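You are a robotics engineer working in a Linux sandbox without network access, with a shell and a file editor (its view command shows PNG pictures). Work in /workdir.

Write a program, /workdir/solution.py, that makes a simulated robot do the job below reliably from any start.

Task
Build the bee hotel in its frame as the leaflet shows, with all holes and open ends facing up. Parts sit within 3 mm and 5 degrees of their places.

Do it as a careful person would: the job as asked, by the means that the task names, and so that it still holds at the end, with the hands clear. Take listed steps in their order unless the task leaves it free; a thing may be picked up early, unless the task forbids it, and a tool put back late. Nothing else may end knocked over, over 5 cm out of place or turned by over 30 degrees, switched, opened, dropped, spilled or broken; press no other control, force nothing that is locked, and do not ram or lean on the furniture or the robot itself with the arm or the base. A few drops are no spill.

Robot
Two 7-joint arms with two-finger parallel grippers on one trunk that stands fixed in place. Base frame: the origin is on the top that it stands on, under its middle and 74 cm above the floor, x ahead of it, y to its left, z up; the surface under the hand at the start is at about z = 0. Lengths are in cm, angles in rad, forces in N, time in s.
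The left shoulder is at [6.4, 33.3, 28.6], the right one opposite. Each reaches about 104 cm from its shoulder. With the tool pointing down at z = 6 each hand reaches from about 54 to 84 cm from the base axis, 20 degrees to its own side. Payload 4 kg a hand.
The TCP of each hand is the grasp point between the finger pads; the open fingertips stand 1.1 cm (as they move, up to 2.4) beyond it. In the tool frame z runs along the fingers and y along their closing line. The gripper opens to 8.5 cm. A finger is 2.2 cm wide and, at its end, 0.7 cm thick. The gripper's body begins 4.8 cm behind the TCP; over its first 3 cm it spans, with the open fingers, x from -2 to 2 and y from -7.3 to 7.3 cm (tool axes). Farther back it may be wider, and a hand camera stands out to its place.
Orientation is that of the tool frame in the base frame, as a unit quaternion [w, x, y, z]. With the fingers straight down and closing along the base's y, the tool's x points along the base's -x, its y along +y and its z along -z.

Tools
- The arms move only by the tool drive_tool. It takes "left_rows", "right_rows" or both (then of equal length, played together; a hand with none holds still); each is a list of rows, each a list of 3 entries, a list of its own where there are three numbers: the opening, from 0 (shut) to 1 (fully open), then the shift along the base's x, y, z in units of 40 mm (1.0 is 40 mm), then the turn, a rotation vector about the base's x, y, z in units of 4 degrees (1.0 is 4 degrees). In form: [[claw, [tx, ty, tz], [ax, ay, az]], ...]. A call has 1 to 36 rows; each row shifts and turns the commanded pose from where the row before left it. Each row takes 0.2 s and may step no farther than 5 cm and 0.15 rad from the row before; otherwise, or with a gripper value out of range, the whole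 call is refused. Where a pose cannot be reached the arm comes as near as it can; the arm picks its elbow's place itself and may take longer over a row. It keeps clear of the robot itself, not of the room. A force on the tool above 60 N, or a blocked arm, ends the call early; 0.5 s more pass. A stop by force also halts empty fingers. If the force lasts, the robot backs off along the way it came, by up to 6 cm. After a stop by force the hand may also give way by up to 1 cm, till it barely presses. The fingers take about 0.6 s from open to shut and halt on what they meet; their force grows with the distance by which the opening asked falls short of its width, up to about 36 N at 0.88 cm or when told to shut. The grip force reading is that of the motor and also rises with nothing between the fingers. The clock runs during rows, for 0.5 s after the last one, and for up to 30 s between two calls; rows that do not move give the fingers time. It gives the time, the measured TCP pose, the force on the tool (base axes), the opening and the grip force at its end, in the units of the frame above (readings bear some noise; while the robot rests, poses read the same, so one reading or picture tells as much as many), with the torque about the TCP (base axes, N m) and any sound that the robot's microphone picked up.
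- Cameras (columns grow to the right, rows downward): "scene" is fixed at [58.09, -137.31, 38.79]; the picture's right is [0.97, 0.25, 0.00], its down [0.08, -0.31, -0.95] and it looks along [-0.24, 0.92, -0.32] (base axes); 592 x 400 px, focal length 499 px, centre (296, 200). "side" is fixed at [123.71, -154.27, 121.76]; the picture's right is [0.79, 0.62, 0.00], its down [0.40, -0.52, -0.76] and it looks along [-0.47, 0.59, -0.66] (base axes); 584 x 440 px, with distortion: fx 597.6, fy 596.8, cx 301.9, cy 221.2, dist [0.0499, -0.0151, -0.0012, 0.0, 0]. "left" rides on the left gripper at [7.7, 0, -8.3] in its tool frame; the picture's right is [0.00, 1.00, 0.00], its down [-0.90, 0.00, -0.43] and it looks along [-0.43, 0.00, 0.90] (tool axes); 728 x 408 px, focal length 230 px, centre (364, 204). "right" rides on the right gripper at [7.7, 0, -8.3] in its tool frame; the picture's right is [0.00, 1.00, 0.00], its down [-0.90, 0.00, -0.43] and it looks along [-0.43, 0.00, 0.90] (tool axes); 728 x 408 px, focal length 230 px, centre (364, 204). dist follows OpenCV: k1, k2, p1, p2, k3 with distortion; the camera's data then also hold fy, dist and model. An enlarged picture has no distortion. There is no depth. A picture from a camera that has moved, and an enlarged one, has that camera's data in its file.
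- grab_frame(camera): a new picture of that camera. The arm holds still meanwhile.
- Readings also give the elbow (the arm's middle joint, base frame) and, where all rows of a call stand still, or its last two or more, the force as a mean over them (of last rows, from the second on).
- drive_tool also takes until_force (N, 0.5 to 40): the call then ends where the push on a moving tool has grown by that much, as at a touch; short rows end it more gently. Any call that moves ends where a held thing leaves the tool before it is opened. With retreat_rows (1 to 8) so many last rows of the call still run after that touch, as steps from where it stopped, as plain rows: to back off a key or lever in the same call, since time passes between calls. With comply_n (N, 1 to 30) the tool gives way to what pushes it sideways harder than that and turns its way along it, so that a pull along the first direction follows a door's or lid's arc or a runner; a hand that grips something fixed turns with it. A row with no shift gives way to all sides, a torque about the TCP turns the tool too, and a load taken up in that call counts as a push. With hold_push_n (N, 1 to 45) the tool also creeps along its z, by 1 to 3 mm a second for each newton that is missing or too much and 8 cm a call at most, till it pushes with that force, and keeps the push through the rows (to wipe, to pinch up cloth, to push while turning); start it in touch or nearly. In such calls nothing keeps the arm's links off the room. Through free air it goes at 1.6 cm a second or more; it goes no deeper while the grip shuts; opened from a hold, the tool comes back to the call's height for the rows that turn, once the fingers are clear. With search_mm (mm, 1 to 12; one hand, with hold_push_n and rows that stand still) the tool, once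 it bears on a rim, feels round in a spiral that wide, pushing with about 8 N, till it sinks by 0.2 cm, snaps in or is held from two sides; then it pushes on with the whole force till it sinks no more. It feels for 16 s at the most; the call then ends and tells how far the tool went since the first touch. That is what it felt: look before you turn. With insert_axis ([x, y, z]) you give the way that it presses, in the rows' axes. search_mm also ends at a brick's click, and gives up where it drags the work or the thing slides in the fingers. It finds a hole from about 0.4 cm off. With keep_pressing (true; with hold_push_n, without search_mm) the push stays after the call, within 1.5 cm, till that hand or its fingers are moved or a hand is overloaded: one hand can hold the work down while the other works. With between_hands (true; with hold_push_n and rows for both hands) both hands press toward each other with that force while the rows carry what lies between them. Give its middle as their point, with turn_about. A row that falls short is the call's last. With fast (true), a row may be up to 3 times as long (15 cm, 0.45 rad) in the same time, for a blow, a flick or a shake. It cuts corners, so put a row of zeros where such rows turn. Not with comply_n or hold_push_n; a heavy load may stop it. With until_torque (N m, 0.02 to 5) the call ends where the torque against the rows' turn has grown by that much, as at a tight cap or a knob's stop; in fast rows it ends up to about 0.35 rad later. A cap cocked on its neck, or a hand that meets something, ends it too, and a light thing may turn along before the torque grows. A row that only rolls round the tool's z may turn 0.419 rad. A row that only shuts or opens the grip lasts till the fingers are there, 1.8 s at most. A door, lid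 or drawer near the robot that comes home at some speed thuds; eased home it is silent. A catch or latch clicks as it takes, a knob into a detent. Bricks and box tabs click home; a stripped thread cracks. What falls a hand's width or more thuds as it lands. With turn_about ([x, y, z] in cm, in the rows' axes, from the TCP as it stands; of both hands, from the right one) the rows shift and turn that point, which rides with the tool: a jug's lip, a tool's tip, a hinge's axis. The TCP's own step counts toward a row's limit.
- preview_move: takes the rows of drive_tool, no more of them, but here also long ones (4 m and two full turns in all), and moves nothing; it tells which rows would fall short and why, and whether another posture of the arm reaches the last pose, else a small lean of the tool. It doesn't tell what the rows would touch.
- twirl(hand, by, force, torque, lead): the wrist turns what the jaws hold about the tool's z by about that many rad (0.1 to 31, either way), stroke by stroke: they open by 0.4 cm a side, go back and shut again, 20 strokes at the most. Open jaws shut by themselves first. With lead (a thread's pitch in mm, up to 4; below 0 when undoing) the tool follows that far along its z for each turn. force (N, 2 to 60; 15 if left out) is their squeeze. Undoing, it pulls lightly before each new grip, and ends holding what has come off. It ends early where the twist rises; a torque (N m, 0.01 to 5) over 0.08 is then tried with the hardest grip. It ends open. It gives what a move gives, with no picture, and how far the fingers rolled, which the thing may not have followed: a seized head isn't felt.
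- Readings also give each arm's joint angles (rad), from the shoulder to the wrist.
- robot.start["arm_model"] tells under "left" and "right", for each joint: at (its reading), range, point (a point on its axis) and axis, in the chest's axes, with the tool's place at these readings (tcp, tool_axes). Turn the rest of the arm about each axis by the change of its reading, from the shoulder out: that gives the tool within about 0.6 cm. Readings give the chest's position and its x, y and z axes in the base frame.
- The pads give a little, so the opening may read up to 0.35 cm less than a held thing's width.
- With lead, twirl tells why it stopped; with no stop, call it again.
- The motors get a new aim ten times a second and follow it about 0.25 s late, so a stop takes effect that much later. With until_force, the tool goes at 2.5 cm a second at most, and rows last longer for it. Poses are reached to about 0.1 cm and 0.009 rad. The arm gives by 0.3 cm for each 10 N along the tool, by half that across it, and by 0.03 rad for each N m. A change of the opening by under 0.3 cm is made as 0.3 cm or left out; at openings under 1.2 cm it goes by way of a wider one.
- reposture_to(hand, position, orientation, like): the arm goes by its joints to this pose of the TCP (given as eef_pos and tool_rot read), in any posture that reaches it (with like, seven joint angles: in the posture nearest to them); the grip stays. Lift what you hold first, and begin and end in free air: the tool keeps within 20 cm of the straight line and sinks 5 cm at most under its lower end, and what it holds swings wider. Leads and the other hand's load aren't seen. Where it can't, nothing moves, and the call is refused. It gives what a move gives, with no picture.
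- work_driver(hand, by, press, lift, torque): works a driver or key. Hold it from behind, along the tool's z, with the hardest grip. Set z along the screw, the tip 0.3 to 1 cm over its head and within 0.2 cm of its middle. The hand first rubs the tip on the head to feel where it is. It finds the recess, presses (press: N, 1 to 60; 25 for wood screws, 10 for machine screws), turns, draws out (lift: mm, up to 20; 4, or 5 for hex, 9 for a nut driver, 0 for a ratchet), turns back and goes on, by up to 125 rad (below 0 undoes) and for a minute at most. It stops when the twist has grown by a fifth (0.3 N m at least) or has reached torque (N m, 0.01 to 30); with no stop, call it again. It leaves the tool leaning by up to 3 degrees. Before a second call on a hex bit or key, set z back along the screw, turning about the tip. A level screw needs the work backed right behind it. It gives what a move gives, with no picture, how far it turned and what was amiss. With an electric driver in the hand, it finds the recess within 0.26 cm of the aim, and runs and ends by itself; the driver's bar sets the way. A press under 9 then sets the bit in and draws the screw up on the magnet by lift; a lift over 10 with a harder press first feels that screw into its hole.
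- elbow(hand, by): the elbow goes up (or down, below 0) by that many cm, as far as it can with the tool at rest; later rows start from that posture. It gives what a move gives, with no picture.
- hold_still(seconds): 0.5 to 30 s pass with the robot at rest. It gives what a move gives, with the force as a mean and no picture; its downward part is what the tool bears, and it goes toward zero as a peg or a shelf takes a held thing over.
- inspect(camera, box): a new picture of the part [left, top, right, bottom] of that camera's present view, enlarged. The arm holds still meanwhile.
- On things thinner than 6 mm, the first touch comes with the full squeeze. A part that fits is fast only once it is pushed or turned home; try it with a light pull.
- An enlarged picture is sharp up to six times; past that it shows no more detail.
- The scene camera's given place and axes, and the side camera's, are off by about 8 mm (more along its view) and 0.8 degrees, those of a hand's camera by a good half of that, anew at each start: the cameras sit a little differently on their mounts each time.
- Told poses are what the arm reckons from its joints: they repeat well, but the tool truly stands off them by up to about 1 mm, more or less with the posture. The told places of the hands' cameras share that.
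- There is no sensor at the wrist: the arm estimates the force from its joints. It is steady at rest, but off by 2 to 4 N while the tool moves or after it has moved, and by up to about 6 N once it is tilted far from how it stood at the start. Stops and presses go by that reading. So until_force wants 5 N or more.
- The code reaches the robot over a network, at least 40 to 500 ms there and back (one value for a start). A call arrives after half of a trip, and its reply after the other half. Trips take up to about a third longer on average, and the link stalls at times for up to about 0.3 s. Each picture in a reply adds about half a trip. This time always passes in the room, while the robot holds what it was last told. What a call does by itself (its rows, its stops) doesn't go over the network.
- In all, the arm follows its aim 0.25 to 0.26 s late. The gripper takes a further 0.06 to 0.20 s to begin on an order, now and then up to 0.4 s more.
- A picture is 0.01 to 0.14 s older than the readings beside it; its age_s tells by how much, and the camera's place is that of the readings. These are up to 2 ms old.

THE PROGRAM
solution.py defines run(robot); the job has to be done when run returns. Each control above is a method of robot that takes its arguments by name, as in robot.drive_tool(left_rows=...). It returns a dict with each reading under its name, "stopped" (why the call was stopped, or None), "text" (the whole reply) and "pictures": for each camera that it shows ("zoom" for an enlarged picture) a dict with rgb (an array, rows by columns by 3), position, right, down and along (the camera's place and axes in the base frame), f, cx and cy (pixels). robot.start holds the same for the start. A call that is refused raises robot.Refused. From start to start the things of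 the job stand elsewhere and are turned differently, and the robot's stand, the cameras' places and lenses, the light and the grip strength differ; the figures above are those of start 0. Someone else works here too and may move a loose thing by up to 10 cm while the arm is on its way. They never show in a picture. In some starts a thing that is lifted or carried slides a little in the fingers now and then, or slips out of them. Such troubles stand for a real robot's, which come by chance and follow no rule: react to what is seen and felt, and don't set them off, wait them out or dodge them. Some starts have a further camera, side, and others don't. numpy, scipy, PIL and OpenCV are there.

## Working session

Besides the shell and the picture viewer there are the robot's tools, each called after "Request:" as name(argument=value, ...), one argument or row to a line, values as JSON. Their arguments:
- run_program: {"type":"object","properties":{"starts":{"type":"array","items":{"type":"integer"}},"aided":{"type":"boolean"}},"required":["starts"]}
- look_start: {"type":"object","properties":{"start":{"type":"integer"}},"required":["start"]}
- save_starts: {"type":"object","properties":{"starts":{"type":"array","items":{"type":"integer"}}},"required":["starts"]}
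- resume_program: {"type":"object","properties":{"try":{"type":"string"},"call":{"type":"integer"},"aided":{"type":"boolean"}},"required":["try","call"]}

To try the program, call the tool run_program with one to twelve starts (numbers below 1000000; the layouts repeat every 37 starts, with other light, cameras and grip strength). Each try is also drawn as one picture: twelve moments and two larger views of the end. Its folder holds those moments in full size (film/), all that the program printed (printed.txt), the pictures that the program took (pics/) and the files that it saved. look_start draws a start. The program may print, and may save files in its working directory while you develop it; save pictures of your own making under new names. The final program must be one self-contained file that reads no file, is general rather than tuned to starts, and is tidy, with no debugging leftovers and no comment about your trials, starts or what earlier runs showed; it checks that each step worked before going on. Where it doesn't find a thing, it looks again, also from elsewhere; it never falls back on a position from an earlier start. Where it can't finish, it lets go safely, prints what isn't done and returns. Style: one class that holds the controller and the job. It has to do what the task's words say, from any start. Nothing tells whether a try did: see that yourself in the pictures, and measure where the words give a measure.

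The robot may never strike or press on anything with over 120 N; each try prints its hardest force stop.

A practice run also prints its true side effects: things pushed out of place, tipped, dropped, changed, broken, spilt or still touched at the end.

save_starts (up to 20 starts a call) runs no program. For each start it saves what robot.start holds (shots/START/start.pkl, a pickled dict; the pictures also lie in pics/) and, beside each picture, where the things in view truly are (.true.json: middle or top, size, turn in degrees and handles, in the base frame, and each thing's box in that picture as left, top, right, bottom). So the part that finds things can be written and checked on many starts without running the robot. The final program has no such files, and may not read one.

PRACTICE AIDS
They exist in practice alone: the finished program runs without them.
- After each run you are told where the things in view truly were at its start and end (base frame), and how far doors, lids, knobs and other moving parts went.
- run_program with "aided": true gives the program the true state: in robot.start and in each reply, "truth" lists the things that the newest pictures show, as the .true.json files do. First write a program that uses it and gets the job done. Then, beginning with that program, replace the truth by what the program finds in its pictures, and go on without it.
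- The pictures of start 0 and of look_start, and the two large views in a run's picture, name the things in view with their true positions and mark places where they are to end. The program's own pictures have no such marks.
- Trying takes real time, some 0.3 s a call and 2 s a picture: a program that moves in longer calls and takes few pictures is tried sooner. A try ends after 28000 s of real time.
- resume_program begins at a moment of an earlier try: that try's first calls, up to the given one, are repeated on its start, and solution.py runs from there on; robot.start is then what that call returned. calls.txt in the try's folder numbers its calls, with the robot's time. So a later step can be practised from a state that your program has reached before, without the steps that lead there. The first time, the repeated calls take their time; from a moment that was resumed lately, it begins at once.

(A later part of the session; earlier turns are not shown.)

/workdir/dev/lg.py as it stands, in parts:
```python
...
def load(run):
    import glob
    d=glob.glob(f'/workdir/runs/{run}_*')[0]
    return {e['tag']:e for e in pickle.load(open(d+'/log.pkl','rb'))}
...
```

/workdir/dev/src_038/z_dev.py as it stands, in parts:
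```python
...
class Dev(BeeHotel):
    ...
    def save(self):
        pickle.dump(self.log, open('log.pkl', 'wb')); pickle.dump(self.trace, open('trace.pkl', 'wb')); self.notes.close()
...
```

View /workdir/dev/m1.png

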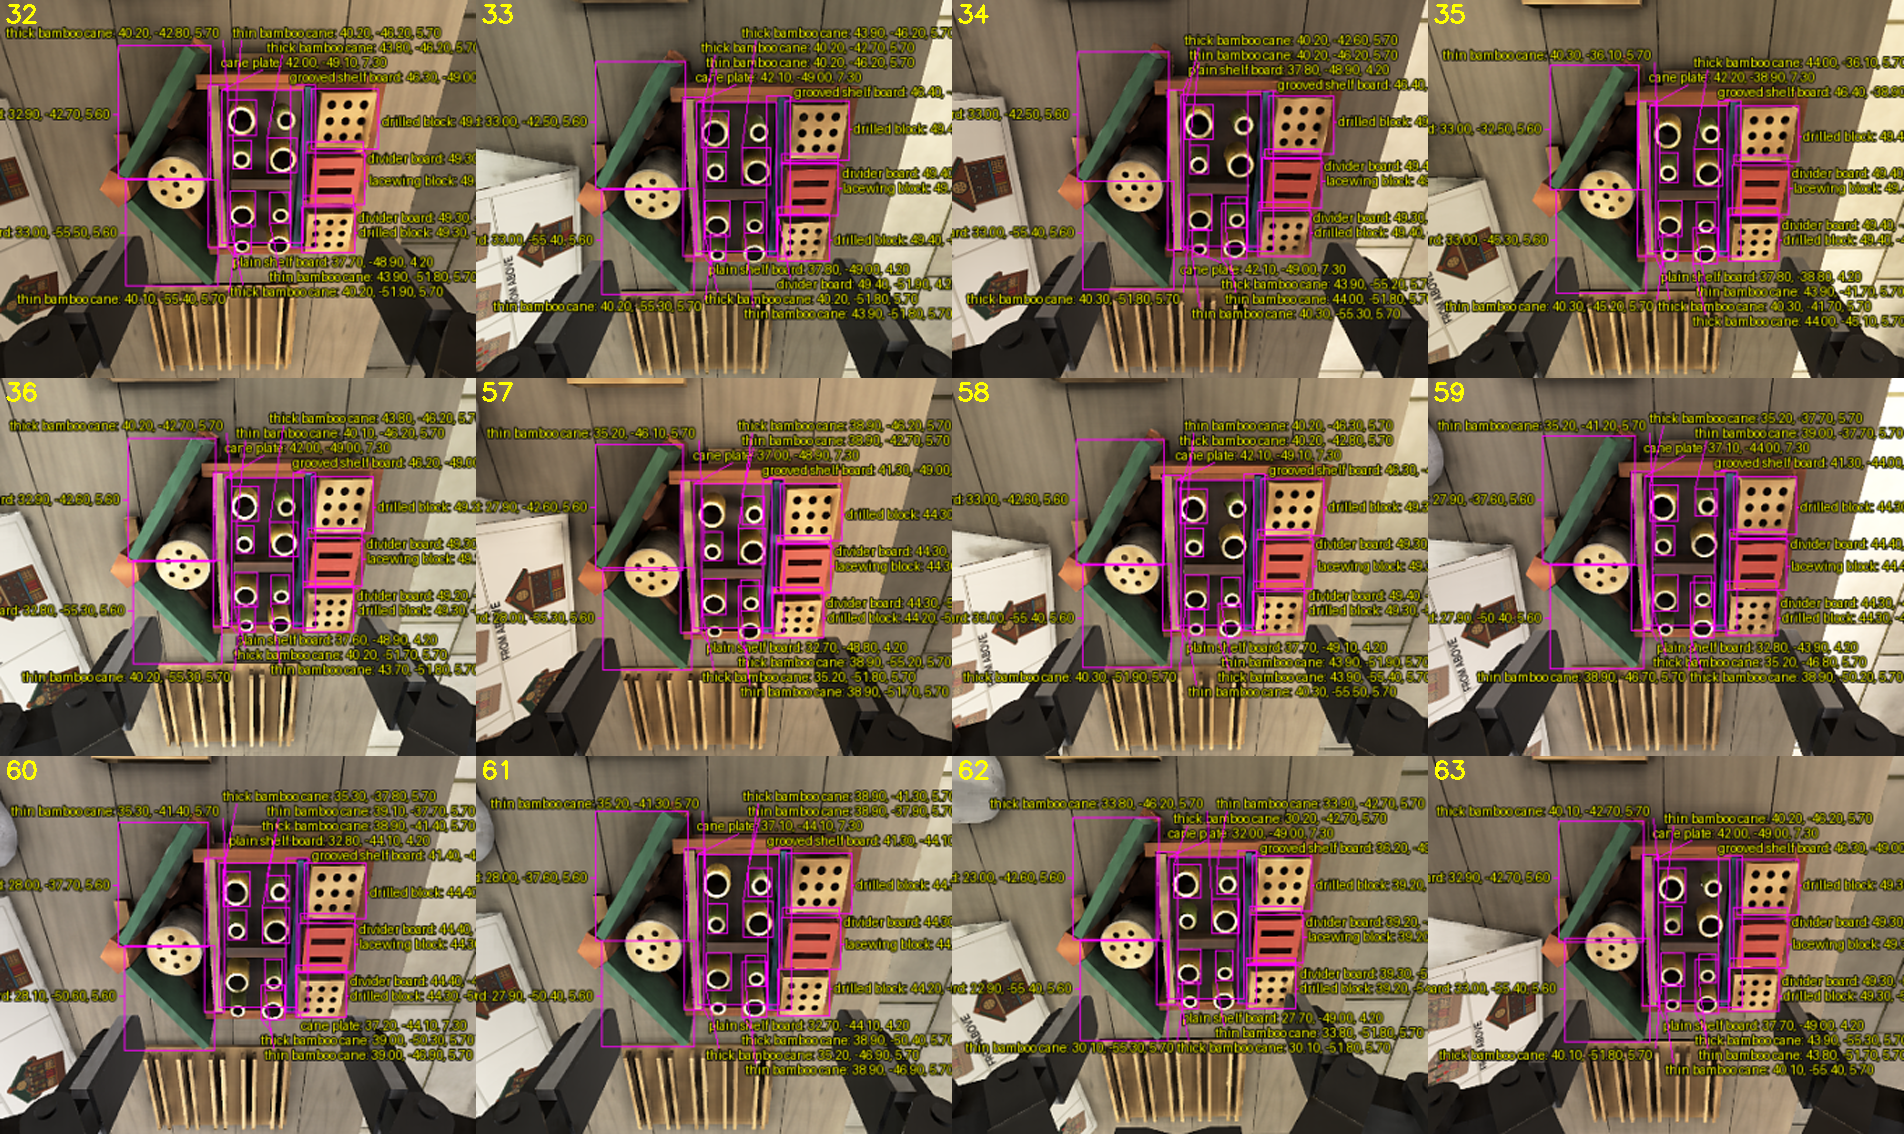

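```bash
cd /workdir && sed -n 265,316p solution.py && sed -n 1565,1600p solution.py && sed -n 1835,1905p solution.py; ls runs/050_start57 runs/050_start57/pics | head -30
```

```text
FRAME = frame_shape()
CLEATS = [solid(rectangle(*box), 0, 1.2) for box in (
    (0, 1.7, -5.6, 5.6), (-27.8, -26, -3, 3), (-14, -3, -11.4, -9.6), (-14, -3, 9.6, 11.4))]
FLOOR_AND_RING = [solid([(-0.5, -9.2), (-0.5, 9.2), (-19.0, 9.2), (-25.5, 0), (-19.0, -9.2)], 0, FLOOR),
                  solid([(RING_X, 0) + 3.139 * direction(a)[:2] for a in range(0, 360, 30)], 0, RING_TOP)]
LEAFLET_ZONE = [solid(rectangle(-60, -30.0 - height, -48, 3), 0, height) for height in (2, 4, 6, 8)]
GROOVED_SHELF = grooved_shelf(slack=(0.12, 0.06), tint=(-0.34, 0.1), **IN_RACK)
PLAIN_SHELF = box_part("plain shelf", 17.4, 1.0, 6.0, tint=(0.18, -0.37), depth=2.2, slack=(0.16, 0.06), **IN_RACK)
DIVIDER = box_part("divider", 5.4, 0.8, 6.0, tint=(0.26, -1.08), slack=(0.12, 0.06), **IN_RACK)
DRILLED_BLOCK = box_part("drilled block", 4.81, 4.86, 7.4, [rim(x, y, 7.4, 0.38, hole=True) for x, y in BORES],
                         tint=(0.28, -0.47), depth=2.5, sink=1.2, grip_step=90, holes=BORES)
LACEWING_BLOCK = box_part("lacewing block", 4.85, 4.8, 7.4, [slot(x - 0.343, x + 0.343, -1.7, 1.7, 7.4) for x in SLOTS],
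                          tint=(0.88, -0.22), depth=2.5, sink=1.2, grip_step=90,
                          holes=list(product(SLOTS, (-1, 0, 1))))
CANE_PLATE = cane_plate(tint=(0.22, -0.17), depth=2.0)
THICK_CANE = cane("thick cane", 1.19, tint=(0.25, -0.8), slack=(0.06, 0.06))
THIN_CANE = cane("thin cane", 0.84, tint=(-0.04, -0.78), slack=(0.06, 0.06), holder=2.55)
LOG = round_part("log", 2.687, 7.855, tint=(0.13, -0.28), depth=1.8, marks=[
    rim(0, 0, 7.8, 2.7), rim(0, 0, 7.855, 0.332, hole=True)])
ROOF = box_part("roof board", 12.5, 1.0, 8.8, tint=(-0.29, -0.25), slack=(0.1, 0.06), **IN_RACK)
KIT = (GROOVED_SHELF, PLAIN_SHELF, DIVIDER, DRILLED_BLOCK, LACEWING_BLOCK, CANE_PLATE, THICK_CANE, THIN_CANE, LOG, ROOF)


def leaflet():
    """The steps in order: part, place in the frame, height at which it enters, and offset from which it comes in."""
    steps = [(GROOVED_SHELF, level(-6.719, 0, FLOOR, 90), WALL_TOP),
             (PLAIN_SHELF, level(-15.355, 0, FLOOR, 90), WALL_TOP)]
    steps += [(DIVIDER, level(-3.70, y, FLOOR), WALL_TOP) for y in (-2.943, 2.943)]
    steps += [(DRILLED_BLOCK, level(-3.70, y, FLOOR), WALL_TOP) for y in (-5.89, 5.89)]
    steps += [(LACEWING_BLOCK, level(-3.70, 0, FLOOR, 90), WALL_TOP),
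              (CANE_PLATE, level(PLATE_X, 0, LEDGE_TOP), WALL_TOP)]
    steps += [(shape, level(PLATE_X + x, y, FLOOR, 90), LEDGE_TOP + PLATE_THICKNESS)
              for shape, holes in ((THICK_CANE, THICK_HOLES), (THIN_CANE, THIN_HOLES)) for x, y in holes]
    steps += [(LOG, level(RING_X, 0, FLOOR), RING_TOP)]
    steps = [(*step, np.eye(4)) for step in steps]
    steps += [(ROOF, roof_axes(side) @ level(8.662, -side * 1.147, FLOOR), RAIL_TOP, level(1.8, side * 1.6))
              for side in (-1, 1)]
    return [SimpleNamespace(shape=shape, place=place, entry=entry, approach=approach)
            for shape, place, entry, approach in steps]


# ---------------------------------------------------------------- the robot

SHOULDER = np.array([6.0, -33.0, 28.57])
MAST = np.array([-4.0, 0.0, 0.0])
UPPER_ARM, FOREARM, WRIST_BEHIND_TCP = 42.08, 31.44, 30.95
WRIST_REACH = (25.5, 71.8)
WRIST_BEND = 114.0
FULL_GAP = 8.5
TOOL_DOWN = pose(turn=(0, 180, 0))

            cost, grip, part = min(choices, default=(np.inf, None, None), key=lambda choice: choice[0] + 0.05
                                   * np.linalg.norm((choice[2].pose - self.place_of(step))[:2, 3]))
            if cost < np.inf:
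                return part, grip, direct
        raise RuntimeError(f"the {step.shape.name} " + ("can't be gripped as it lies" if parts else "was not found"))

    def gauge(self, block):
        """Measures from straight above which side of a nearly square block is the longer; tells whether it is there."""
        radius, bearing = to_polar(block.pose)[:2]
        tools = [from_polar([radius + 1.0, bearing, 18.0 + block.pose[2, 3], yaw, 0, 0])
                 @ pose(-self.camera_in_tool[:3, 3] * (1, 1, 0)) for yaw in (40, 280, 240, 180)[3 * (radius > 35):]]
        view, = self.look_from([max(tools, key=lambda tool: min(15, np.linalg.norm(tool[:2, 3] - MAST[:2])))])
        if not self.confirm(view, block):
            return False
        view = self.look_closely(view, corners_of(block))
        seen = thing(block.shape, block.pose)
        fit([view], [(seen, [0.1, 0.1, 0.2, 0, 0, 1])], [], (0.12, 0.08))
        points, tangents = visible_edges(view, seen, [])
        planes, miss, _ = match_edges(view, points, tangents, 0.1)
        local = apply(inverse(seen.pose), points)
        beyond = -miss * np.sign(dot(planes, (points - seen.pose[:3, 3]) * (1, 1, 0)))
        sides = [beyond[side * local[:, axis] > 2.3] for axis in (0, 1) for side in (-1, 1)]
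        excess = [np.median(side) if len(side) else 0.0 for side in sides]
        if sum(excess[:2]) + block.shape.length > sum(excess[2:]) + block.shape.width:
            block.pose = block.pose @ level(yaw=90)
        return True

    def take(self, part, grip):
        """Closes the fingers on a loose part; tells whether they hold it."""
        gap = gap_for(part.shape, grip)
        self.gap = min(FULL_GAP, gap + 4.0)
        above = self.raised(part.pose @ grip, max(TRAVEL_HEIGHT, corners_of(part)[:, 2].max() + 2))
        if not self.travel(leaned_into_reach(above)):
            return False
        view = self.look()
        self.review(view)
        seated = support([view], seen, self.scenery())[0] >= 0.6 and sits_at(seen, self.place_of(step))
        if not seated or self.upside_down(view, seen):
            self.missed.append(self.built.pop())
        self.review(view)

    # ------------------------------------------------------------ building

    def attempt(self, step):
        """One attempt at a step; it may only get as far as finding the part or standing it up."""
        self.search([step.shape])
        parts = [part for part in self.loose if part.shape is step.shape]
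        for part in parts:
            if sits_at(part, self.place_of(step)):
                self.loose = without(self.loose, part)
                self.built.append(part)
                return
        part, grip, direct = self.choose(step, parts)
        if direct and step.shape is DRILLED_BLOCK:
            if not self.gauge(part):
                return
            part, grip, direct = self.choose(step, [part])
        if self.take(part, grip):
            if (direct or step.shape.seat and self.turn_upright(step)) and self.place(step):
                self.check_seat(step, self.release(0.5))
            else:
                self.set_down()

    def carry_out(self, step):
        done, self.empty_spots = len(self.built), []
        for self.attempts in range(14):
            try:
                self.attempt(step)
            except InterruptedError as loss:
                print(f"{loss}; looking for it")
                self.rise()
            if len(self.built) > done:
                return
        raise RuntimeError(f"the {step.shape.name} could not be set in its place")

    def check_hotel(self):
        """Looks at the hotel from all sides; gives the steps whose parts aren't seen in their places."""
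        self.gap = FULL_GAP
        views = self.circle(self.frame.pose @ FRAME_MIDDLE)
        hotel = [(item, standing(item.shape)) for item in (self.frame, *self.built)]
        fit(views, hotel, self.scenery(), (0.2, 0.12, 0.08))
        return [step for step, part in zip(self.steps, self.built)
                if support(views, part, self.scenery())[0] < 0.4 or not sits_at(part, self.place_of(step))]

    def withdraw(self):
        """Puts down whatever is still held and lifts the hand clear."""
        with suppress(InterruptedError, self.robot.Refused):
            if self.held:
                self.set_down()
        self.move(leaned_into_reach(self.raised(self.aim, 25.0)), stride=2.0)

    def build(self):
        try:
            self.park_left_arm()
            self.survey()
            for step in self.steps:
                self.carry_out(step)
            undone = self.check_hotel()
        except (RuntimeError, self.robot.Refused) as trouble:
            print(f"Stopping: {trouble}")
            undone = self.steps[len(self.built):]
        self.withdraw()
        print("Not done: " + ", ".join(step.shape.name for step in undone) if undone else "The bee hotel is built.")


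def run(robot):
    BeeHotel(robot).build()
runs/050_start57:
calls.txt
film
film.png
pics
printed.txt
solution.py

runs/050_start57/pics:
000_left.json
000_left.png
000_right.json
000_right.png
000_scene.json
000_scene.png
000_side.json
000_side.png
007_right.json
007_right.png
010_right.json
010_right.png
013_right.json
013_right.png
015_right.json
015_right.png
018_right.json
018_right.png
020_right.json
020_right.png
023_right.json
```

```bash
cd /workdir && head -5 runs/050_start62/calls.txt; grep -n -i "stop\|force" runs/050_start62/calls.txt | grep -v until_force | head -20
```

```text
1 2.0 s drive_tool
2 5.6 s drive_tool
3 7.2 s drive_tool
4 8.0 s drive_tool
5 10.2 s drive_tool
```

```bash
cd /workdir && ls dev | head -100; ls runs/050_start57/pics | grep zoom.png | tr '\n' ' '; ls dev | grep -i gauge
```

```text
ba.py
base.py
build.sh
cal0.npy
cal0b.npy
cal0c.npy
dr.py
dr.sh
drop.py
e1.py
e2.py
e3.py
e4.py
e5.py
e6.py
e7.py
ed.py
ends.py
ff2.py
ff3.py
final.sh
final_A.py
fitframe.py
flip.py
fpad.py
fparts.py
fparts2.py
frame.json
frame2.json
geo.py
lg.py
m1.png
m2.png
mont.py
o1.txt
o2.txt
off.py
pv.py
rep.py
res25.py
sol_014.py
src_014
src_016
src_018
src_019
src_024
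src_027
src_030
src_031
src_032
src_033
src_034
src_035
src_036
src_037
src_038
sv.py
t1.png
t1.py
t10.py
t11.py
t12.py
t13.py
t14.py
t15.py
t16.py
t17.py
t18.py
t19.py
t2.png
t2.py
t20.py
t21.py
t22.py
t23.py
t24.py
t25.py
t3.png
t3.py
t30.py
t31.py
t32.py
t33.py
t34.py
t35.py
t36.py
t37.py
t38.py
t39.py
t4.py
t40.py
t41.py
t42.py
t43.py
t44.py
t45.py
t46.py
t47.py
t47a.py
t48.py
037_zoom.png 050_zoom.png 054_zoom.png 057_zoom.png 066_zoom.png 069_zoom.png 073_zoom.png 079_zoom.png 096_zoom.png 100_zoom.png 103_zoom.png 107_zoom.png 110_zoom.png 117_zoom.png 134_zoom.png 137_zoom.png 140_zoom.png 144_zoom.png 150_zoom.png 168_zoom.png 171_zoom.png 175_zoom.png 178_zoom.png 181_zoom.png 190_zoom.png 200_zoom.png 203_zoom.png 207_zoom.png 212_zoom.png 215_zoom.png 218_zoom.png 224_zoom.png 231_zoom.png 241_zoom.png 244_zoom.png 248_zoom.png 251_zoom.png 254_zoom.png 259_zoom.png 273_zoom.png 277_zoom.png 280_zoom.png 283_zoom.png 297_zoom.png 300_zoom.png 304_zoom.png 307_zoom.png 311_zoom.png 326_zoom.png 329_zoom.png 333_zoom.png 336_zoom.png 339_zoom.png 356_zoom.png 359_zoom.png 362_zoom.png 366_zoom.png 383_zoom.png 386_zoom.png 389_zoom.png 395_zoom.png 411_zoom.png 414_zoom.png 417_zoom.png 421_zoom.png 426_zoom.png 442_zoom.png 445_zoom.png 448_zoom.png 451_zoom.png 454_zoom.png 460_zoom.png 475_zoom.png 480_zoom.png 483_zoom.png 486_zoom.png 489_zoom.png 499_zoom.png 515_zoom.png 519_zoom.png 522_zoom.png 525_zoom.png 528_zoom.png 531_zoom.png 538_zoom.png 541_zoom.png 544_zoom.png 557_zoom.png 560_zoom.png 563_zoom.png 572_zoom.png 587_zoom.png 591_zoom.png 594_zoom.png 597_zoom.png 601_zoom.png 607_zoom.png 622_zoom.png 625_zoom.png 628_zoom.png 631_zoom.png 635_zoom.png 640_zoom.png 654_zoom.png 657_zoom.png 660_zoom.png 664_zoom.png 680_zoom.png 683_zoom.png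 686_zoom.png 689_zoom.png 695_zoom.png 
```

```bash
cd /workdir && sed -n 480,700p solution.py
```

```text
def middle_of(part):
    return apply(part.pose, part.shape.middle)


def project(view, points):
    """Pixel indices and depths of points."""
    local = (points - view.pose[:3, 3]) @ view.pose[:3, :3]
    depth = np.maximum(local[..., 2], 1e-3)
    return view.focal * local[..., :2] / depth[..., None] + view.centre, depth


def sample(image, pixels):
    pixels = pixels.astype(np.float32)
    return cv2.remap(image, pixels[..., 0], pixels[..., 1], cv2.INTER_LINEAR, borderMode=cv2.BORDER_REPLICATE)


def in_sight(view, points, things):
    """Which points lie in the picture and are hidden neither by the things nor by the robot."""
    pixels, depth = project(view, points)
    size = np.array(view.image.shape[1::-1])
    seen = (depth > 3) & np.all((pixels > 4) & (pixels < size - 5), axis=1)
    eye = view.pose[:3, 3]
    for other in [view.gripper, COLUMN, *things]:
        if not seen.any():
            break
        outline = project(view, corners_of(other))[0]
        near = seen & np.all((pixels > outline.min(axis=0)) & (pixels < outline.max(axis=0)), axis=1)
        if near.any():
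            back = inverse(other.pose)
            seen[near] = ~hidden(other.shape.solids, apply(back, points[near]), apply(back, eye))
    return seen


def usable_part(view):
    """For each pixel, how well it serves to look down on things: steeply, and past the gripper."""
    rows, columns = np.indices(view.image.shape[:2])[:, 2::4, 2::4]
    rays = unit(np.dstack([columns - view.centre[0], rows - view.centre[1], np.full(rows.shape, view.focal)]))
    points = apply(view.pose, 25 * rays.reshape(-1, 3))
    free = cv2.erode(in_sight(view, points, []).reshape(rows.shape).astype(np.float32), np.ones((5, 5)))
    steepness = np.clip((-rays @ view.pose[2, :3] - 0.5) / 0.35, 0, 1).astype(np.float32)
    return cv2.resize(free * steepness, view.image.shape[1::-1])


def visible_edges(view, item, things):
    """Points and tangents of the item's edges that the view should show."""
    edges, turn = item.shape.edges, item.pose[:3, :3].T
    points = apply(item.pose, edges[:, :3])
    tangent, first, second = edges[:, 3:6] @ turn, edges[:, 6:9] @ turn, edges[:, 9:12] @ turn
    rounding = edges[:, 12:]
    to_eye = view.pose[:3, 3] - points
    to_eye -= dot(to_eye, tangent)[:, None] * tangent
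    sees_first, sees_second = dot(to_eye, first) > 0, dot(to_eye, second) > 0
    faceless = ~edges[:, 6:9].any(axis=1)
    sine = np.minimum(rounding / np.linalg.norm(to_eye, axis=1, keepdims=True), 1)
    aside = np.cross(tangent, unit(to_eye)) * np.where(sees_second & ~sees_first, -1, 1)[:, None]
    outline = sine * unit(to_eye) + np.sqrt(1 - sine ** 2) * aside
    points = points + rounding * np.where((sees_first & sees_second)[:, None], unit(first + second), outline)
    keep = (sees_first | sees_second | faceless) & (points[:, 2] > item.cover)
    keep[keep] = in_sight(view, points[keep], [item, *without(things, item)])
    return points[keep], tangent[keep]


def match_edges(view, points, tangents, reach):
    """Looks across each edge, as far as the reach, for a step in colour.

    Gives for each point the plane through the eye in which the step lies, the point's
    distance from that plane, and the step's strength (zero where there is none).
    """
    pixels, depth = project(view, points)
    along = unit(project(view, points + 0.01 * tangents)[0] - pixels)
    across = along[:, ::-1] * (1, -1)
    span = np.maximum(reach * view.focal / depth, 1.5)[:, None]
    limit = np.ceil(min(span.max(), 25)) + 1
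    steps = np.arange(-limit, limit + 0.1, 0.5)
    line = pixels[:, None] + steps[None, :, None] * across[:, None]
    profile = sum(sample(view.image, line + k * along[:, None]) for k in (-1.2, 0, 1.2)) / 3
    slope = np.linalg.norm(profile[:, 2:] - profile[:, :-2], axis=2)
    left, middle, right, steps = slope[:, :-2], slope[:, 1:-1], slope[:, 2:], steps[2:-2]
    peaks = (middle >= left) & (middle > right) & (np.abs(steps) <= span)
    merit = np.sqrt(middle) * peaks * np.exp(-(steps / span) ** 2)
    best = np.arange(len(points)), merit.argmax(axis=1)
    curve = np.minimum(left[best] - 2 * middle[best] + right[best], -1e-6)
    offset = steps[best[1]] + np.clip(0.25 * (left[best] - right[best]) / curve, -0.25, 0.25)
    ray = np.c_[(pixels + offset[:, None] * across - view.centre) / view.focal, np.ones(len(points))]
    planes = unit(np.cross(ray, np.c_[along, np.zeros(len(points))])) @ view.pose[:3, :3].T
    return planes, dot(planes, points - view.pose[:3, 3]), middle[best] * (merit[best] > 0)


def motion_rows(planes, points, about):
    """Change of the points' distances from the planes per shift and turn in a pose's own axes."""
    axes = about[:3, :3]
    return np.c_[planes @ axes, np.radians(np.cross(points - about[:3, 3], planes)) @ axes]


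def fit(views, loose, things, reaches, mount_spread=None):
    """Moves things till their edges lie on those in the views.

    loose lists (thing, spread): the spread is the uncertainty of its present pose, three
    shifts and three turns in its pivot's axes. With mount_spread the cameras' poses are fitted
    too, by a part that all of them share and a small one of each view's own; the shared part
    is returned.
    """
    spreads = [spread for _, spread in loose]
    if mount_spread is not None:
        spreads += [mount_spread] + [[0.03] * 3 + [0.04] * 3] * len(views)
    prior = 1 / np.maximum(np.concatenate(spreads), 1e-5) ** 2
    total, shared = np.zeros(len(prior)), 6 * len(loose)
    for reach in reaches:
        rows, misses, trust = [], [], []
        for v, view in enumerate(views):
            for i, (item, _) in enumerate(loose):
                points, tangents = visible_edges(view, item, things)
                if len(points) < 3:
                    continue
                planes, miss, strength = match_edges(view, points, tangents, reach)
                row = np.zeros((len(points), len(prior)))
                row[:, 6 * i:6 * i + 6] = motion_rows(planes, points, item.pose @ item.pivot)
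                if mount_spread is not None:
                    own = shared + 6 * (v + 1)
                    row[:, shared:shared + 6] = row[:, own:own + 6] = -motion_rows(planes, points, view.pose)
                noise = np.hypot(0.06, 0.8 * project(view, points)[1] / view.focal)
                rows.append(row)
                misses.append(miss)
                trust.append(np.clip((strength - 4) / 16, 0, 1) / noise ** 2)
        if not rows:
            break
        rows, misses, trust = np.vstack(rows), np.concatenate(misses), np.concatenate(trust)
        step = np.zeros(len(prior))
        for _ in range(6):
            weighted = rows.T * (trust / (1 + ((misses + rows @ step) / (0.35 * reach)) ** 2))
            step = -np.linalg.solve(weighted @ rows + np.diag(prior), weighted @ misses + prior * total)
        total += step
        steps = step.reshape(-1, 6)
        for (item, _), move in zip(loose, steps):
            item.pose = item.pose @ item.pivot @ pose(move[:3], move[3:]) @ inverse(item.pivot)
        for view, move in zip(views, steps[len(loose) + 1:]):
            move = move + steps[len(loose)]
            view.pose = view.pose @ pose(move[:3], move[3:])
    return None if mount_spread is None else pose(total[shared:shared + 3], total[shared + 3:shared + 6])


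def support(views, item, things):
    """Share of the item's visible edges that the views confirm, and how many are visible."""
    hits = [np.zeros(0)]
    for view in views:
        points, tangents = visible_edges(view, item, things)
        if len(points):
            _, miss, strength = match_edges(view, points, tangents, 0.15)
            allowed = 0.04 + 0.6 * project(view, points)[1] / view.focal
            hits.append(np.clip((strength - 3) / 6, 0, 1) * (np.abs(miss) < allowed))
    hits = np.concatenate(hits)
    return hits.sum() / max(len(hits), 1), len(hits)


def edge_field(image):
    """Each pixel's edge direction as a doubled-angle vector whose length saturates with contrast."""
    dx, dy = (cv2.Sobel(image, cv2.CV_32F, *order, scale=0.125) for order in ((1, 0), (0, 1)))
    xx, yy, xy = (cv2.transform(a * b, np.ones((1, 3))) for a, b in ((dx, dx), (dy, dy), (dx, dy)))
    return np.dstack([xx - yy, 2 * xy]) / (xx + yy + 50.0)[..., None]


def doubled(along):
    """What the edge field holds on an edge that runs in that direction."""
    x, y = along[..., 0], along[..., 1]
    return np.stack([y * y - x * x, -2 * x * y], axis=-1)


def scan(views, item, things, about, ranges):
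    """Moves the item to the best of a grid of poses; ranges are shifts and turns in the axes of about."""
    moves = np.stack(np.meshgrid(*ranges), axis=-1).reshape(-1, 6)
    turns = Rotation.from_rotvec(np.radians(moves[:, 3:])).as_matrix()
    scores = -1e-6 * np.linalg.norm(moves, axis=1)
    for view in views:
        points, tangents = visible_edges(view, item, things)
        if len(points) < 10:
            continue
        sparse = slice(None, None, len(points) // 300 + 1)
        points, tangents = points[sparse], tangents[sparse]
        along = unit(project(view, points + 0.01 * tangents)[0] - project(view, points)[0])
        moved = apply(about, apply(inverse(about), points) @ turns.transpose(0, 2, 1) + moves[:, None, :3])
        field = cv2.GaussianBlur(edge_field(view.image), (0, 0), 1.2)
        scores += dot(sample(field, project(view, moved)[0]), doubled(along)).mean(axis=1)
    best = moves[scores.argmax()]
    item.pose = about @ pose(best[:3], best[3:]) @ inverse(about) @ item.pose


def span(limit, step):
    count = round(limit / step)
    return np.arange(-count, count + 1) * step


def off_tint(colours, shape):
    """How far colours are from a shape's, in logarithms of red and blue over green; bright light makes it paler."""
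    tints, own = np.log((colours[..., ::2] + 1) / (colours[..., 1:2] + 1)), np.array(shape.tint)
    strength = np.clip(dot(tints, own) / dot(own, own), np.interp(colours.max(axis=-1), (180, 230), (1, 0.5)), 1)
    return np.linalg.norm(tints - strength[..., None] * own, axis=-1)


def off_colour(views, item, things):
    """How far what the views show at the item is from its colour."""
    points = apply(item.pose, item.shape.skin)
    others = without(things, item)
    colours = [sample(view.image, project(view, points)[0][None])[0][in_sight(view, points, others)] for view in views]
    return off_tint(np.median(np.vstack(colours), axis=0), item.shape) if sum(map(len, colours)) else 9.0


def showing(views, item, things):
    """The views that show the item's colour where it should be; in the others something unknown may hide it."""
    return [view for view in views if off_colour([view], item, things) < 0.35]


def best_views(views, point, count):
    """The views that show a point nearest and most steeply."""
    merits = [sample(view.usable, project(view, point)[0][None, None])[0, 0] * in_sight(view, point[None], [])[0]
              / np.linalg.norm(view.pose[:3, 3] - point) for view in views]
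    return [views[i] for i in np.argsort(merits)[::-1][:count] if merits[i] > 0.002]


def plan_of_edges(views, height, corner, size, cell):
    """Mean edge field of the views, laid on the level plane at that height."""
    total, weights = np.zeros((size[1], size[0], 2), np.float32), np.full(size[::-1], 0.3, np.float32)
```

```bash
cd /workdir && sed -n 1080,1290p solution.py; grep -l "excess" dev/t*.py
```

```text
        self.robot = robot
        self.reply = robot.start
        self.aim = self.measured()
        self.gap = FULL_GAP
        self.camera_in_tool = inverse(self.aim) @ self.told_pose(robot.start["pictures"]["right"])
        self.mounts = {"right": np.eye(4), "scene": np.eye(4)}
        self.overview = self.view_of(robot.start["pictures"]["scene"], "scene")
        self.random = np.random.default_rng(0)
        self.steps = leaflet()
        self.frame, self.fixtures, self.hazard = None, [], None
        self.loose, self.built, self.missed, self.empty_spots = [], [], [], []
        self.held, self.in_hand = None, None
        self.attempts = 0

    def things(self):
        return [self.frame, *self.built, *self.loose]

    def scenery(self):
        """All that may hide a part."""
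        return self.things() + self.fixtures + [self.held] * bool(self.held)

    def place_of(self, step):
        return self.frame.pose @ step.place

    def hotel(self):
        """The frame, and the parts built into it at the places where it holds them."""
        return [self.frame, *(thing(step.shape, self.place_of(step)) for step in self.steps[:len(self.built)])]

    # ------------------------------------------------------------ moving

    def measured(self):
        w, x, y, z = self.reply["right_tool_rot"]
        return pose(self.reply["right_eef_pos"], np.degrees(Rotation.from_quat([x, y, z, w]).as_rotvec()))

    def drive(self, path, **options):
        """Plays the poses as rows; tells whether the tool got to their end."""
        for first in range(0, len(path), 36):
            rows = []
            for goal in path[first:first + 36]:
                shift, turn = difference(self.aim, goal)
                rows.append([min(1.0, self.gap / FULL_GAP), (shift / 4).tolist(), (turn / 4).tolist()])
                self.aim = goal
            self.reply = self.robot.drive_tool(right_rows=rows, **options)
            shift, turn = difference(self.aim, self.measured())
            short = self.reply["stopped"] or np.linalg.norm(shift) > 1.2 or np.linalg.norm(turn) > 5
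            if short:
                self.aim = self.measured()
            self.check_hold()
            if short:
                return False
        return True

    def check_hold(self):
        """Raises InterruptedError if the fingers have lost their part."""
        if self.held and self.reply["right_finger_gap"] < gap_for(self.held.shape, inverse(self.in_hand)) - 0.45:
            part, self.held = self.held, None
            part.pose = self.aim @ self.in_hand
            self.missed.append(part)
            raise InterruptedError(f"the {part.shape.name} slipped out of the fingers")

    def route(self, goals, stride):
        """Poses that lead through the goals on arcs about the arm's column, none of which dips below its ends."""
        path, last = [], self.aim
        for goal in goals:
            start, end, lowest = to_polar(last), to_polar(goal), min(self.bottom(last), self.bottom(goal))
            shares = np.linspace(0, 1, 13)[1:-1] if np.abs(end - start).max() > 3 else []
            between = [self.raised(from_polar(start + share * (end - start)), lowest) for share in shares]
            fine = [last, *map(leaned_into_reach, between), goal]
            moves = [difference(a, b) for a, b in zip(fine, fine[1:])]
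            cost = np.r_[0, np.cumsum([max(np.linalg.norm(s) / stride, np.linalg.norm(t) / 7.5, 1e-6)
                                       for s, t in moves])]
            for spent in np.linspace(0, cost[-1], int(cost[-1]) + 2)[1:]:
                i = min(np.searchsorted(cost, spent), len(moves)) - 1
                share = (spent - cost[i]) / (cost[i + 1] - cost[i])
                path.append(nudged(fine[i], share * moves[i][0], share * moves[i][1]))
            last = goal
        return path

    def move(self, *goals, stride=4.0, rest=1, **options):
        return self.drive(self.route(goals, stride) + [goals[-1]] * rest, **options)

    def set_gap(self, gap):
        self.gap = gap
        self.drive([self.aim] * 2)

    def bottom(self, tool):
        """The height of the lowest point of the gripper and of what it holds."""
        points = [apply(tool, gripper_points(self.gap))]
        if self.held:
            points.append(corners_of(thing(self.held.shape, tool @ self.in_hand)))
        return np.vstack(points)[:, 2].min()

    def raised(self, tool, lowest=TRAVEL_HEIGHT):
        """The pose lifted till the fingers, and what they hold, clear that height."""
        return nudged(tool, UP * max(0.0, lowest - self.bottom(tool)))

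    def rise(self):
        self.move(leaned_into_reach(self.raised(self.aim)), stride=1.5)

    def cross(self, goal, **options):
        """Up, across and down to the goal, over the tops of all parts; tells whether the tool got there."""
        lowest = TRAVEL_HEIGHT + 1.5 * bool(self.held)
        above = [leaned_into_reach(self.raised(leaned_into_reach(self.raised(tool, lowest)), lowest))
                 for tool in (self.aim, goal)]
        detour = away_from_column(above[0]) + away_from_column(above[1])[::-1]
        apart = np.abs(to_polar(above[0]) - to_polar(above[1]))[[1, 3]].max() > 15
        arrived = self.move(above[0], *detour * int(apart), above[1], goal, **options)
        shift, turn = difference(self.aim, self.measured())
        self.aim = nudged(self.aim, 0.5 * shift, 0.5 * turn)
        return arrived

    def unwind(self):
        """Brings the arm, high in free air, back to its plain posture with the elbow up."""
        self.cross(from_polar([40.0, 0.0, 32.0, 180.0, 0, 0]))
        with suppress(self.robot.Refused):
            self.reply = self.robot.reposture_to(
                hand="right", position=self.reply["right_eef_pos"], orientation=self.reply["right_tool_rot"],
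                like=[0.0, 0.2, 0.0, 1.5, 0.0, 1.4, 0.0])
        self.aim = self.measured()

    def travel(self, goal):
        """Takes the empty hand to the goal, from the plain posture if the arm has wound up or falls short."""
        if abs(self.reply["right_joint angles"][2]) < 1.3 and self.cross(goal):
            return True
        self.unwind()
        return self.cross(goal)

    def lower(self, distance, stride, force):
        """Feels its way straight down; gives how much of the distance is left."""
        floor, left = self.measured()[2, 3] - distance, distance
        while not self.move(nudged(self.aim, -UP * left), stride=stride, rest=0, until_force=force):
            before, left = left, self.measured()[2, 3] - floor
            if before - left < 0.15 or left < 0.1:
                return left
        return 0.0

    def park_left_arm(self):
        """Takes the left hand up and over to its own side, out of the right arm's way."""
        for goal in ((42.0, self.reply["left_eef_pos"][1] + 5, 38.0), PARKING, PARKING):
            shift = np.subtract(goal, self.reply["left_eef_pos"])
            count = int(np.linalg.norm(shift) / 4) + 1
            self.reply = self.robot.drive_tool(left_rows=[[1.0, (shift / count / 4).tolist(), [0.0] * 3]] * count)
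        if np.linalg.norm(np.subtract(PARKING, self.reply["left_eef_pos"])) > 3:
            self.reply = self.robot.reposture_to(hand="left", position=list(PARKING), orientation=[0.0, 0.0, 1.0, 0.0])

    # ------------------------------------------------------------ looking

    @staticmethod
    def told_pose(picture):
        axes = np.column_stack([picture["right"], picture["down"], picture["along"]])
        return pose(picture["position"], np.degrees(Rotation.from_matrix(axes).as_rotvec()))

    def view_of(self, picture, camera):
        """The picture, brightened if it is dim, with its camera's corrected pose."""
        image = cv2.GaussianBlur(picture["rgb"].astype(np.float32), (0, 0), 0.7)
        told = self.told_pose(picture)
        tool = told @ inverse(self.camera_in_tool) if camera == "right" else self.measured()
        view = SimpleNamespace(
            image=image * 105 / np.clip(image.mean(), 50, 105), camera=camera,
            focal=picture["f"], centre=np.array([picture["cx"], picture["cy"]]) - 0.5,
            pose=told @ self.mounts[camera], tool=tool,
            gripper=obstacle(gripper_solids(self.reply["right_finger_gap"]), tool))
        view.usable = usable_part(view)
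        return view

    def look(self):
        return self.view_of(self.robot.grab_frame(camera="right")["pictures"]["right"], "right")

    def look_from(self, tools):
        views = []
        for tool in tools:
            self.travel(leaned_into_reach(tool))
            views.append(self.look())
        return views

    def look_closely(self, view, points):
        """An enlarged view of the points by a camera that hasn't moved since its last view."""
        pixels, size = project(view, points.reshape(-1, 3))[0], np.array(view.image.shape[1::-1])
        low = np.clip(pixels.min(axis=0) - 8, 0, size - 30)
        high = np.clip(pixels.max(axis=0) + 8, low + 30, size)
        reply = self.robot.inspect(camera=view.camera, box=[int(n) for n in (*low, *high)])
        return self.view_of(reply["pictures"]["zoom"], view.camera)

    def look_across(self):
        """An enlarged view of the frame and the held part by the scene camera; none if it misses the frame."""
        if not self.overview:
            return []
        view = self.look_closely(self.overview, np.vstack([corners_of(self.frame), corners_of(self.held)]))
        fit([view], [(self.frame, np.zeros(6))], self.scenery(), (0.25, 0.15, 0.1), [0.1, 0.1, 0.1, 0.02, 0.02, 0.1])
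        return [view] if support([view], self.frame, self.scenery())[0] > 0.45 else []

    def sweep(self, radius):
        """Views of the whole work area, taken on an arc about the arm's column."""
        bearings = np.arange(-66.0, 70.0, 19.0)[::-1 if to_polar(self.aim)[1] > 0 else 1]
        self.move(leaned_into_reach(self.raised(self.aim, 25.0)), rest=0)
        return self.look_from([from_polar([radius, bearing, 27.0, 90.0, 0, 0]) for bearing in bearings])

    def circle(self, middle):
        """Views of a spot from its four sides."""
        tools = [middle @ level(yaw=side) @ downward(-4.0, 0, 21.0, 0) for side in range(0, 360, 90)]
        return self.look_from(sorted(tools, key=lambda tool: to_polar(tool)[3]))

    def ring(self, spot):
        """Four slanting views of a spot, taken well in front of the arm's column."""
        radius, bearing = to_polar(level(max(spot[0], 24.0), spot[1]))[:2]
        middle, tools = level(*SHOULDER[:2], 0, bearing), []
        for side, outward in ((1, -1), (1, 1), (-1, 1), (-1, -1)):
            away = np.clip(radius, 34, 60) + 11 * outward
            tools.append(middle @ downward(away, -5.0 * side, 18.0 + 0.5 * spot[2], 180 - 90 * side))
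        return self.look_from(tools)
```

```bash
cd /workdir && python - <<'E'
from PIL import Image
import json
ims=[]
for n in (190,212,231,):
    im=Image.open(f'runs/050_start57/pics/{n:03d}_zoom.png'); print(n,im.size, json.load(open(f'runs/050_start57/pics/{n:03d}_zoom.json')))
    ims.append(im)
W=sum(i.size[0] for i in ims); H=max(i.size[1] for i in ims)
m=Image.new('RGB',(W,H)); x=0
for i in ims: m.paste(i,(x,0)); x+=i.size[0]
m.save('dev/m2.png')
print(json.load(open('runs/050_start57/pics/000_right.json')))
E
```

```text
190 (728, 408) {'position': [28.25, -2.35, 26.3], 'right': [0.8109, -0.5853, -0.0025], 'down': [-0.5274, -0.7325, 0.4306], 'along': [-0.2538, -0.3478, -0.9025], 'f': 947.1, 'cx': 397.0, 'cy': 577.0, 'age_s': 0.03}
212 (592, 400) {'position': [68.42, -167.9, 49.49], 'right': [0.9567, 0.2912, 0.0], 'down': [0.0906, -0.2975, -0.9504], 'along': [-0.2767, 0.9092, -0.311], 'f': 1894.8, 'cx': 235.7, 'cy': 155.2, 'age_s': 0.065}
231 (728, 408) {'position': [16.11, -15.99, 26.37], 'right': [-0.9863, -0.1652, 0.0014], 'down': [-0.1488, 0.8917, 0.4275], 'along': [-0.0718, 0.4214, -0.9041], 'f': 876.3, 'cx': 369.7, 'cy': 659.7, 'age_s': 0.021}
{'position': [12.71, -78.13, 34.53], 'right': [0.0027, 1.0, 0.0004], 'down': [0.9026, -0.0026, 0.4304], 'along': [0.4304, -0.0008, -0.9026], 'f': 229.8, 'cx': 364.0, 'cy': 204.0, 'age_s': 0.036}
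```

View /workdir/dev/m2.png

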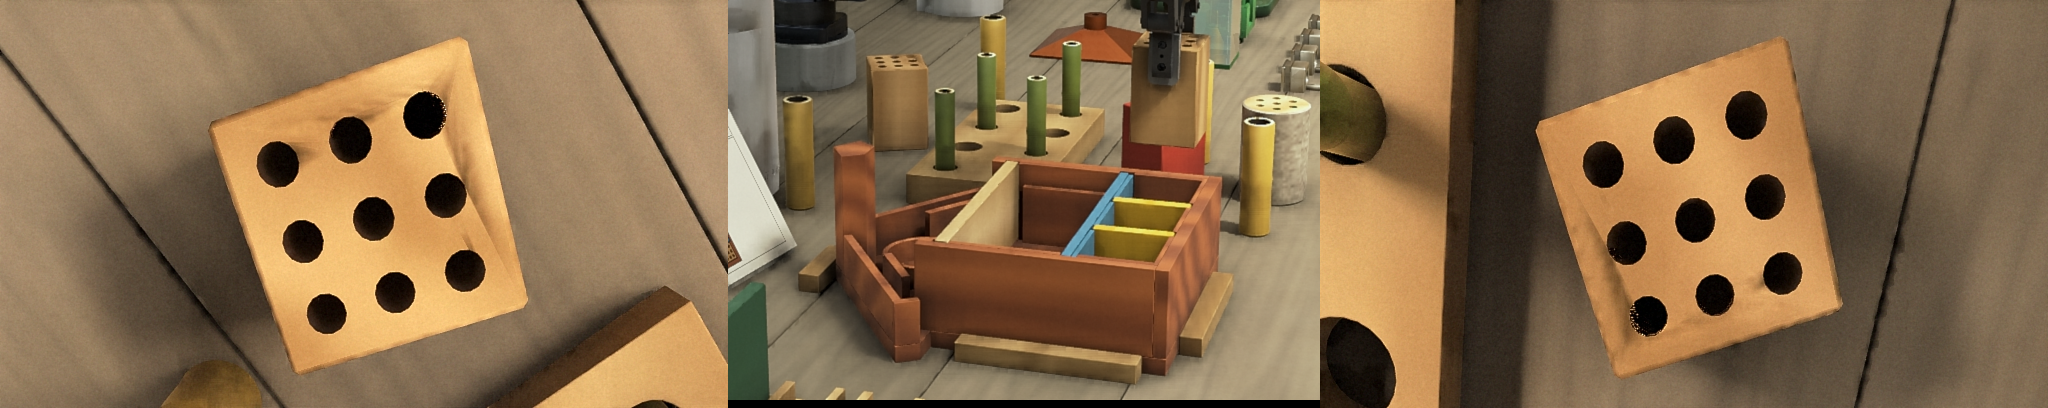

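```bash
cd /workdir && grep -n "BORES =" solution.py; ls runs | tr '\n' ' ' | cut -c1-3000; ls shots | tr '\n' ' '; cat shots/0/pics/*scene.true.json | head -c 1500
```

```text
175:BORES = list(product((-1.404, 0, 1.404), repeat=2))
002_start1 003_start0 004_start0 005_start0 006_start0 007_start0 008_start0 009_start0 010_start0 011_start11 011_start14 011_start15 011_start16 011_start2 011_start3 011_start4 011_start7 012_start0 013_start0 014_start0 015_start1 015_start10 015_start2 015_start3 015_start4 015_start5 015_start6 015_start7 015_start8 015_start9 016_start1 016_start3 016_start4 016_start5 016_start6 016_start7 016_start8 016_start9 017_start3 017_start40 017_start42 017_start44 017_start45 017_start5 017_start7 017_start8 018_start3 018_start40 018_start8 019_start41 019_start43 019_start46 019_start47 019_start48 019_start49 019_start50 019_start51 019_start52 019_start53 020_start43 021_start51 022_start51 023_start1 023_start4 023_start51 023_start6 024_start43 024_start51 024_start53 024_start54 024_start55 024_start56 024_start74 024_start75 024_start76 024_start77 024_start78 024_start79 025_start1 025_start4 025_start44 025_start46 025_start6 025_start9 026_start9 027_start80 027_start81 027_start82 027_start83 027_start84 027_start85 027_start86 027_start87 027_start88 027_start89 027_start90 027_start91 028_start87 029_start87 029_start88 029_start89 029_start92 030_start111 030_start112 030_start113 030_start114 030_start115 030_start116 030_start117 030_start118 030_start119 030_start93 031_start148 031_start151 031_start154 031_start157 032_start120 032_start121 032_start122 032_start123 032_start124 032_start125 032_start126 032_start127 032_start128 032_start129 032_start130 033_start149 033_start152 033_start162 034_start149 034_start152 034_start162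 035_start149 035_start152 035_start166 036_start185 036_start186 036_start187 036_start188 036_start189 036_start190 036_start191 036_start192 036_start193 036_start194 037_start222 037_start224 037_start228 037_start232 037_start235 037_start238 038_start223 038_start226 038_start228 038_start231 038_start235 039_start225 039_start230 039_start233 039_start238 040_start225 041_start223 041_start225 041_start226 041_start235 041_start238 042_start223 042_start235 042_start238 043_start223 043_start230 043_start238 044_start230 044_start238 045_start195 045_start196 045_start197 045_start198 045_start199 045_start200 045_start201 045_start202 045_start203 045_start204 046_start20 046_start21 046_start22 046_start23 046_start24 046_start25 046_start26 046_start27 046_start28 046_start29 046_start30 046_start31 047_start25 048_start25 049_start25 050_start32 050_start33 050_start34 050_start35 050_start36 050_start57 050_start58 050_start59 050_start60 050_start61 050_start62 050_start63 
0 1 10 11 12 13 14 15 16 17 18 19 2 3 4 5 6 7 8 9 {"time_s": 0.0, "things": [{"name": "grooved shelf board", "centre": [41.5, -79.0, 3.6], "size": [17.4, 1.0, 6.0], "yaw": 90.0, "tilt": 0, "foot_top_z": [0.6, 6.6], "box": [259, 245, 301, 341]}, {"name": "plain shelf board", "centre": [36.5, -79.0, 3.6], "size": [17.4, 1.0, 6.0], "yaw": 90.0, "tilt": 0, "foot_top_z": [0.6, 6.6], "box": [222, 241, 271, 336]}, {"name": "divider board", "centre": [46.5, -83.7, 3.6], "size": [5.4, 0.8, 6.0], "yaw": 90.0, "tilt": 0, "foot_top_z": [0.6, 6.6], "box": [301, 281, 317, 341]}, {"name": "drilled block", "centre": [17.6, -18.2, 3.7], "size": [4.9, 4.8, 7.4], "yaw": 24.0, "tilt": 0, "foot_top_z": [0.0, 7.4], "box": [252, 149, 272, 181]}, {"name": "roof board", "centre": [31.5, -79.0, 5.0], "size": [12.5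, 1.0, 8.8], "yaw": 90.0, "tilt": 0, "foot_top_z": [0.6, 9.4], "box": [193, 227, 237, 317]}, {"name": "divider board", "centre": [46.5, -74.3, 3.6], "size": [5.4, 0.8, 6.0], "yaw": 90.0, "tilt": 0, "foot_top_z": [0.6, 6.6], "box": [317, 252, 331, 304]}, {"name": "drilled block", "centre": [18.5, -42.2, 3.7], "size": [4.9, 4.8, 7.4], "yaw": -82.0, "tilt": 0, "foot_top_z": [0.0, 7.4], "box": [216, 174, 244, 213]}, {"name": "roof board", "centre": [26.5, -79.0, 5.0], "size": [12.5, 1.0, 8.8], "yaw": 90.0, "tilt": 0, "foot_top_z": [0.6, 9.4], "box": [160, 224, 207, 311]}, {"name": "lacewing block", "centre": [49.0, -19.5, 3.7], "size": [4.9, 4.8, 7.4], "yaw": -154.0, "tilt": 0, "foot_top_z": [0.0, 7.4], "box": [368, 158, 395, 192]}, {"name": "ca
```

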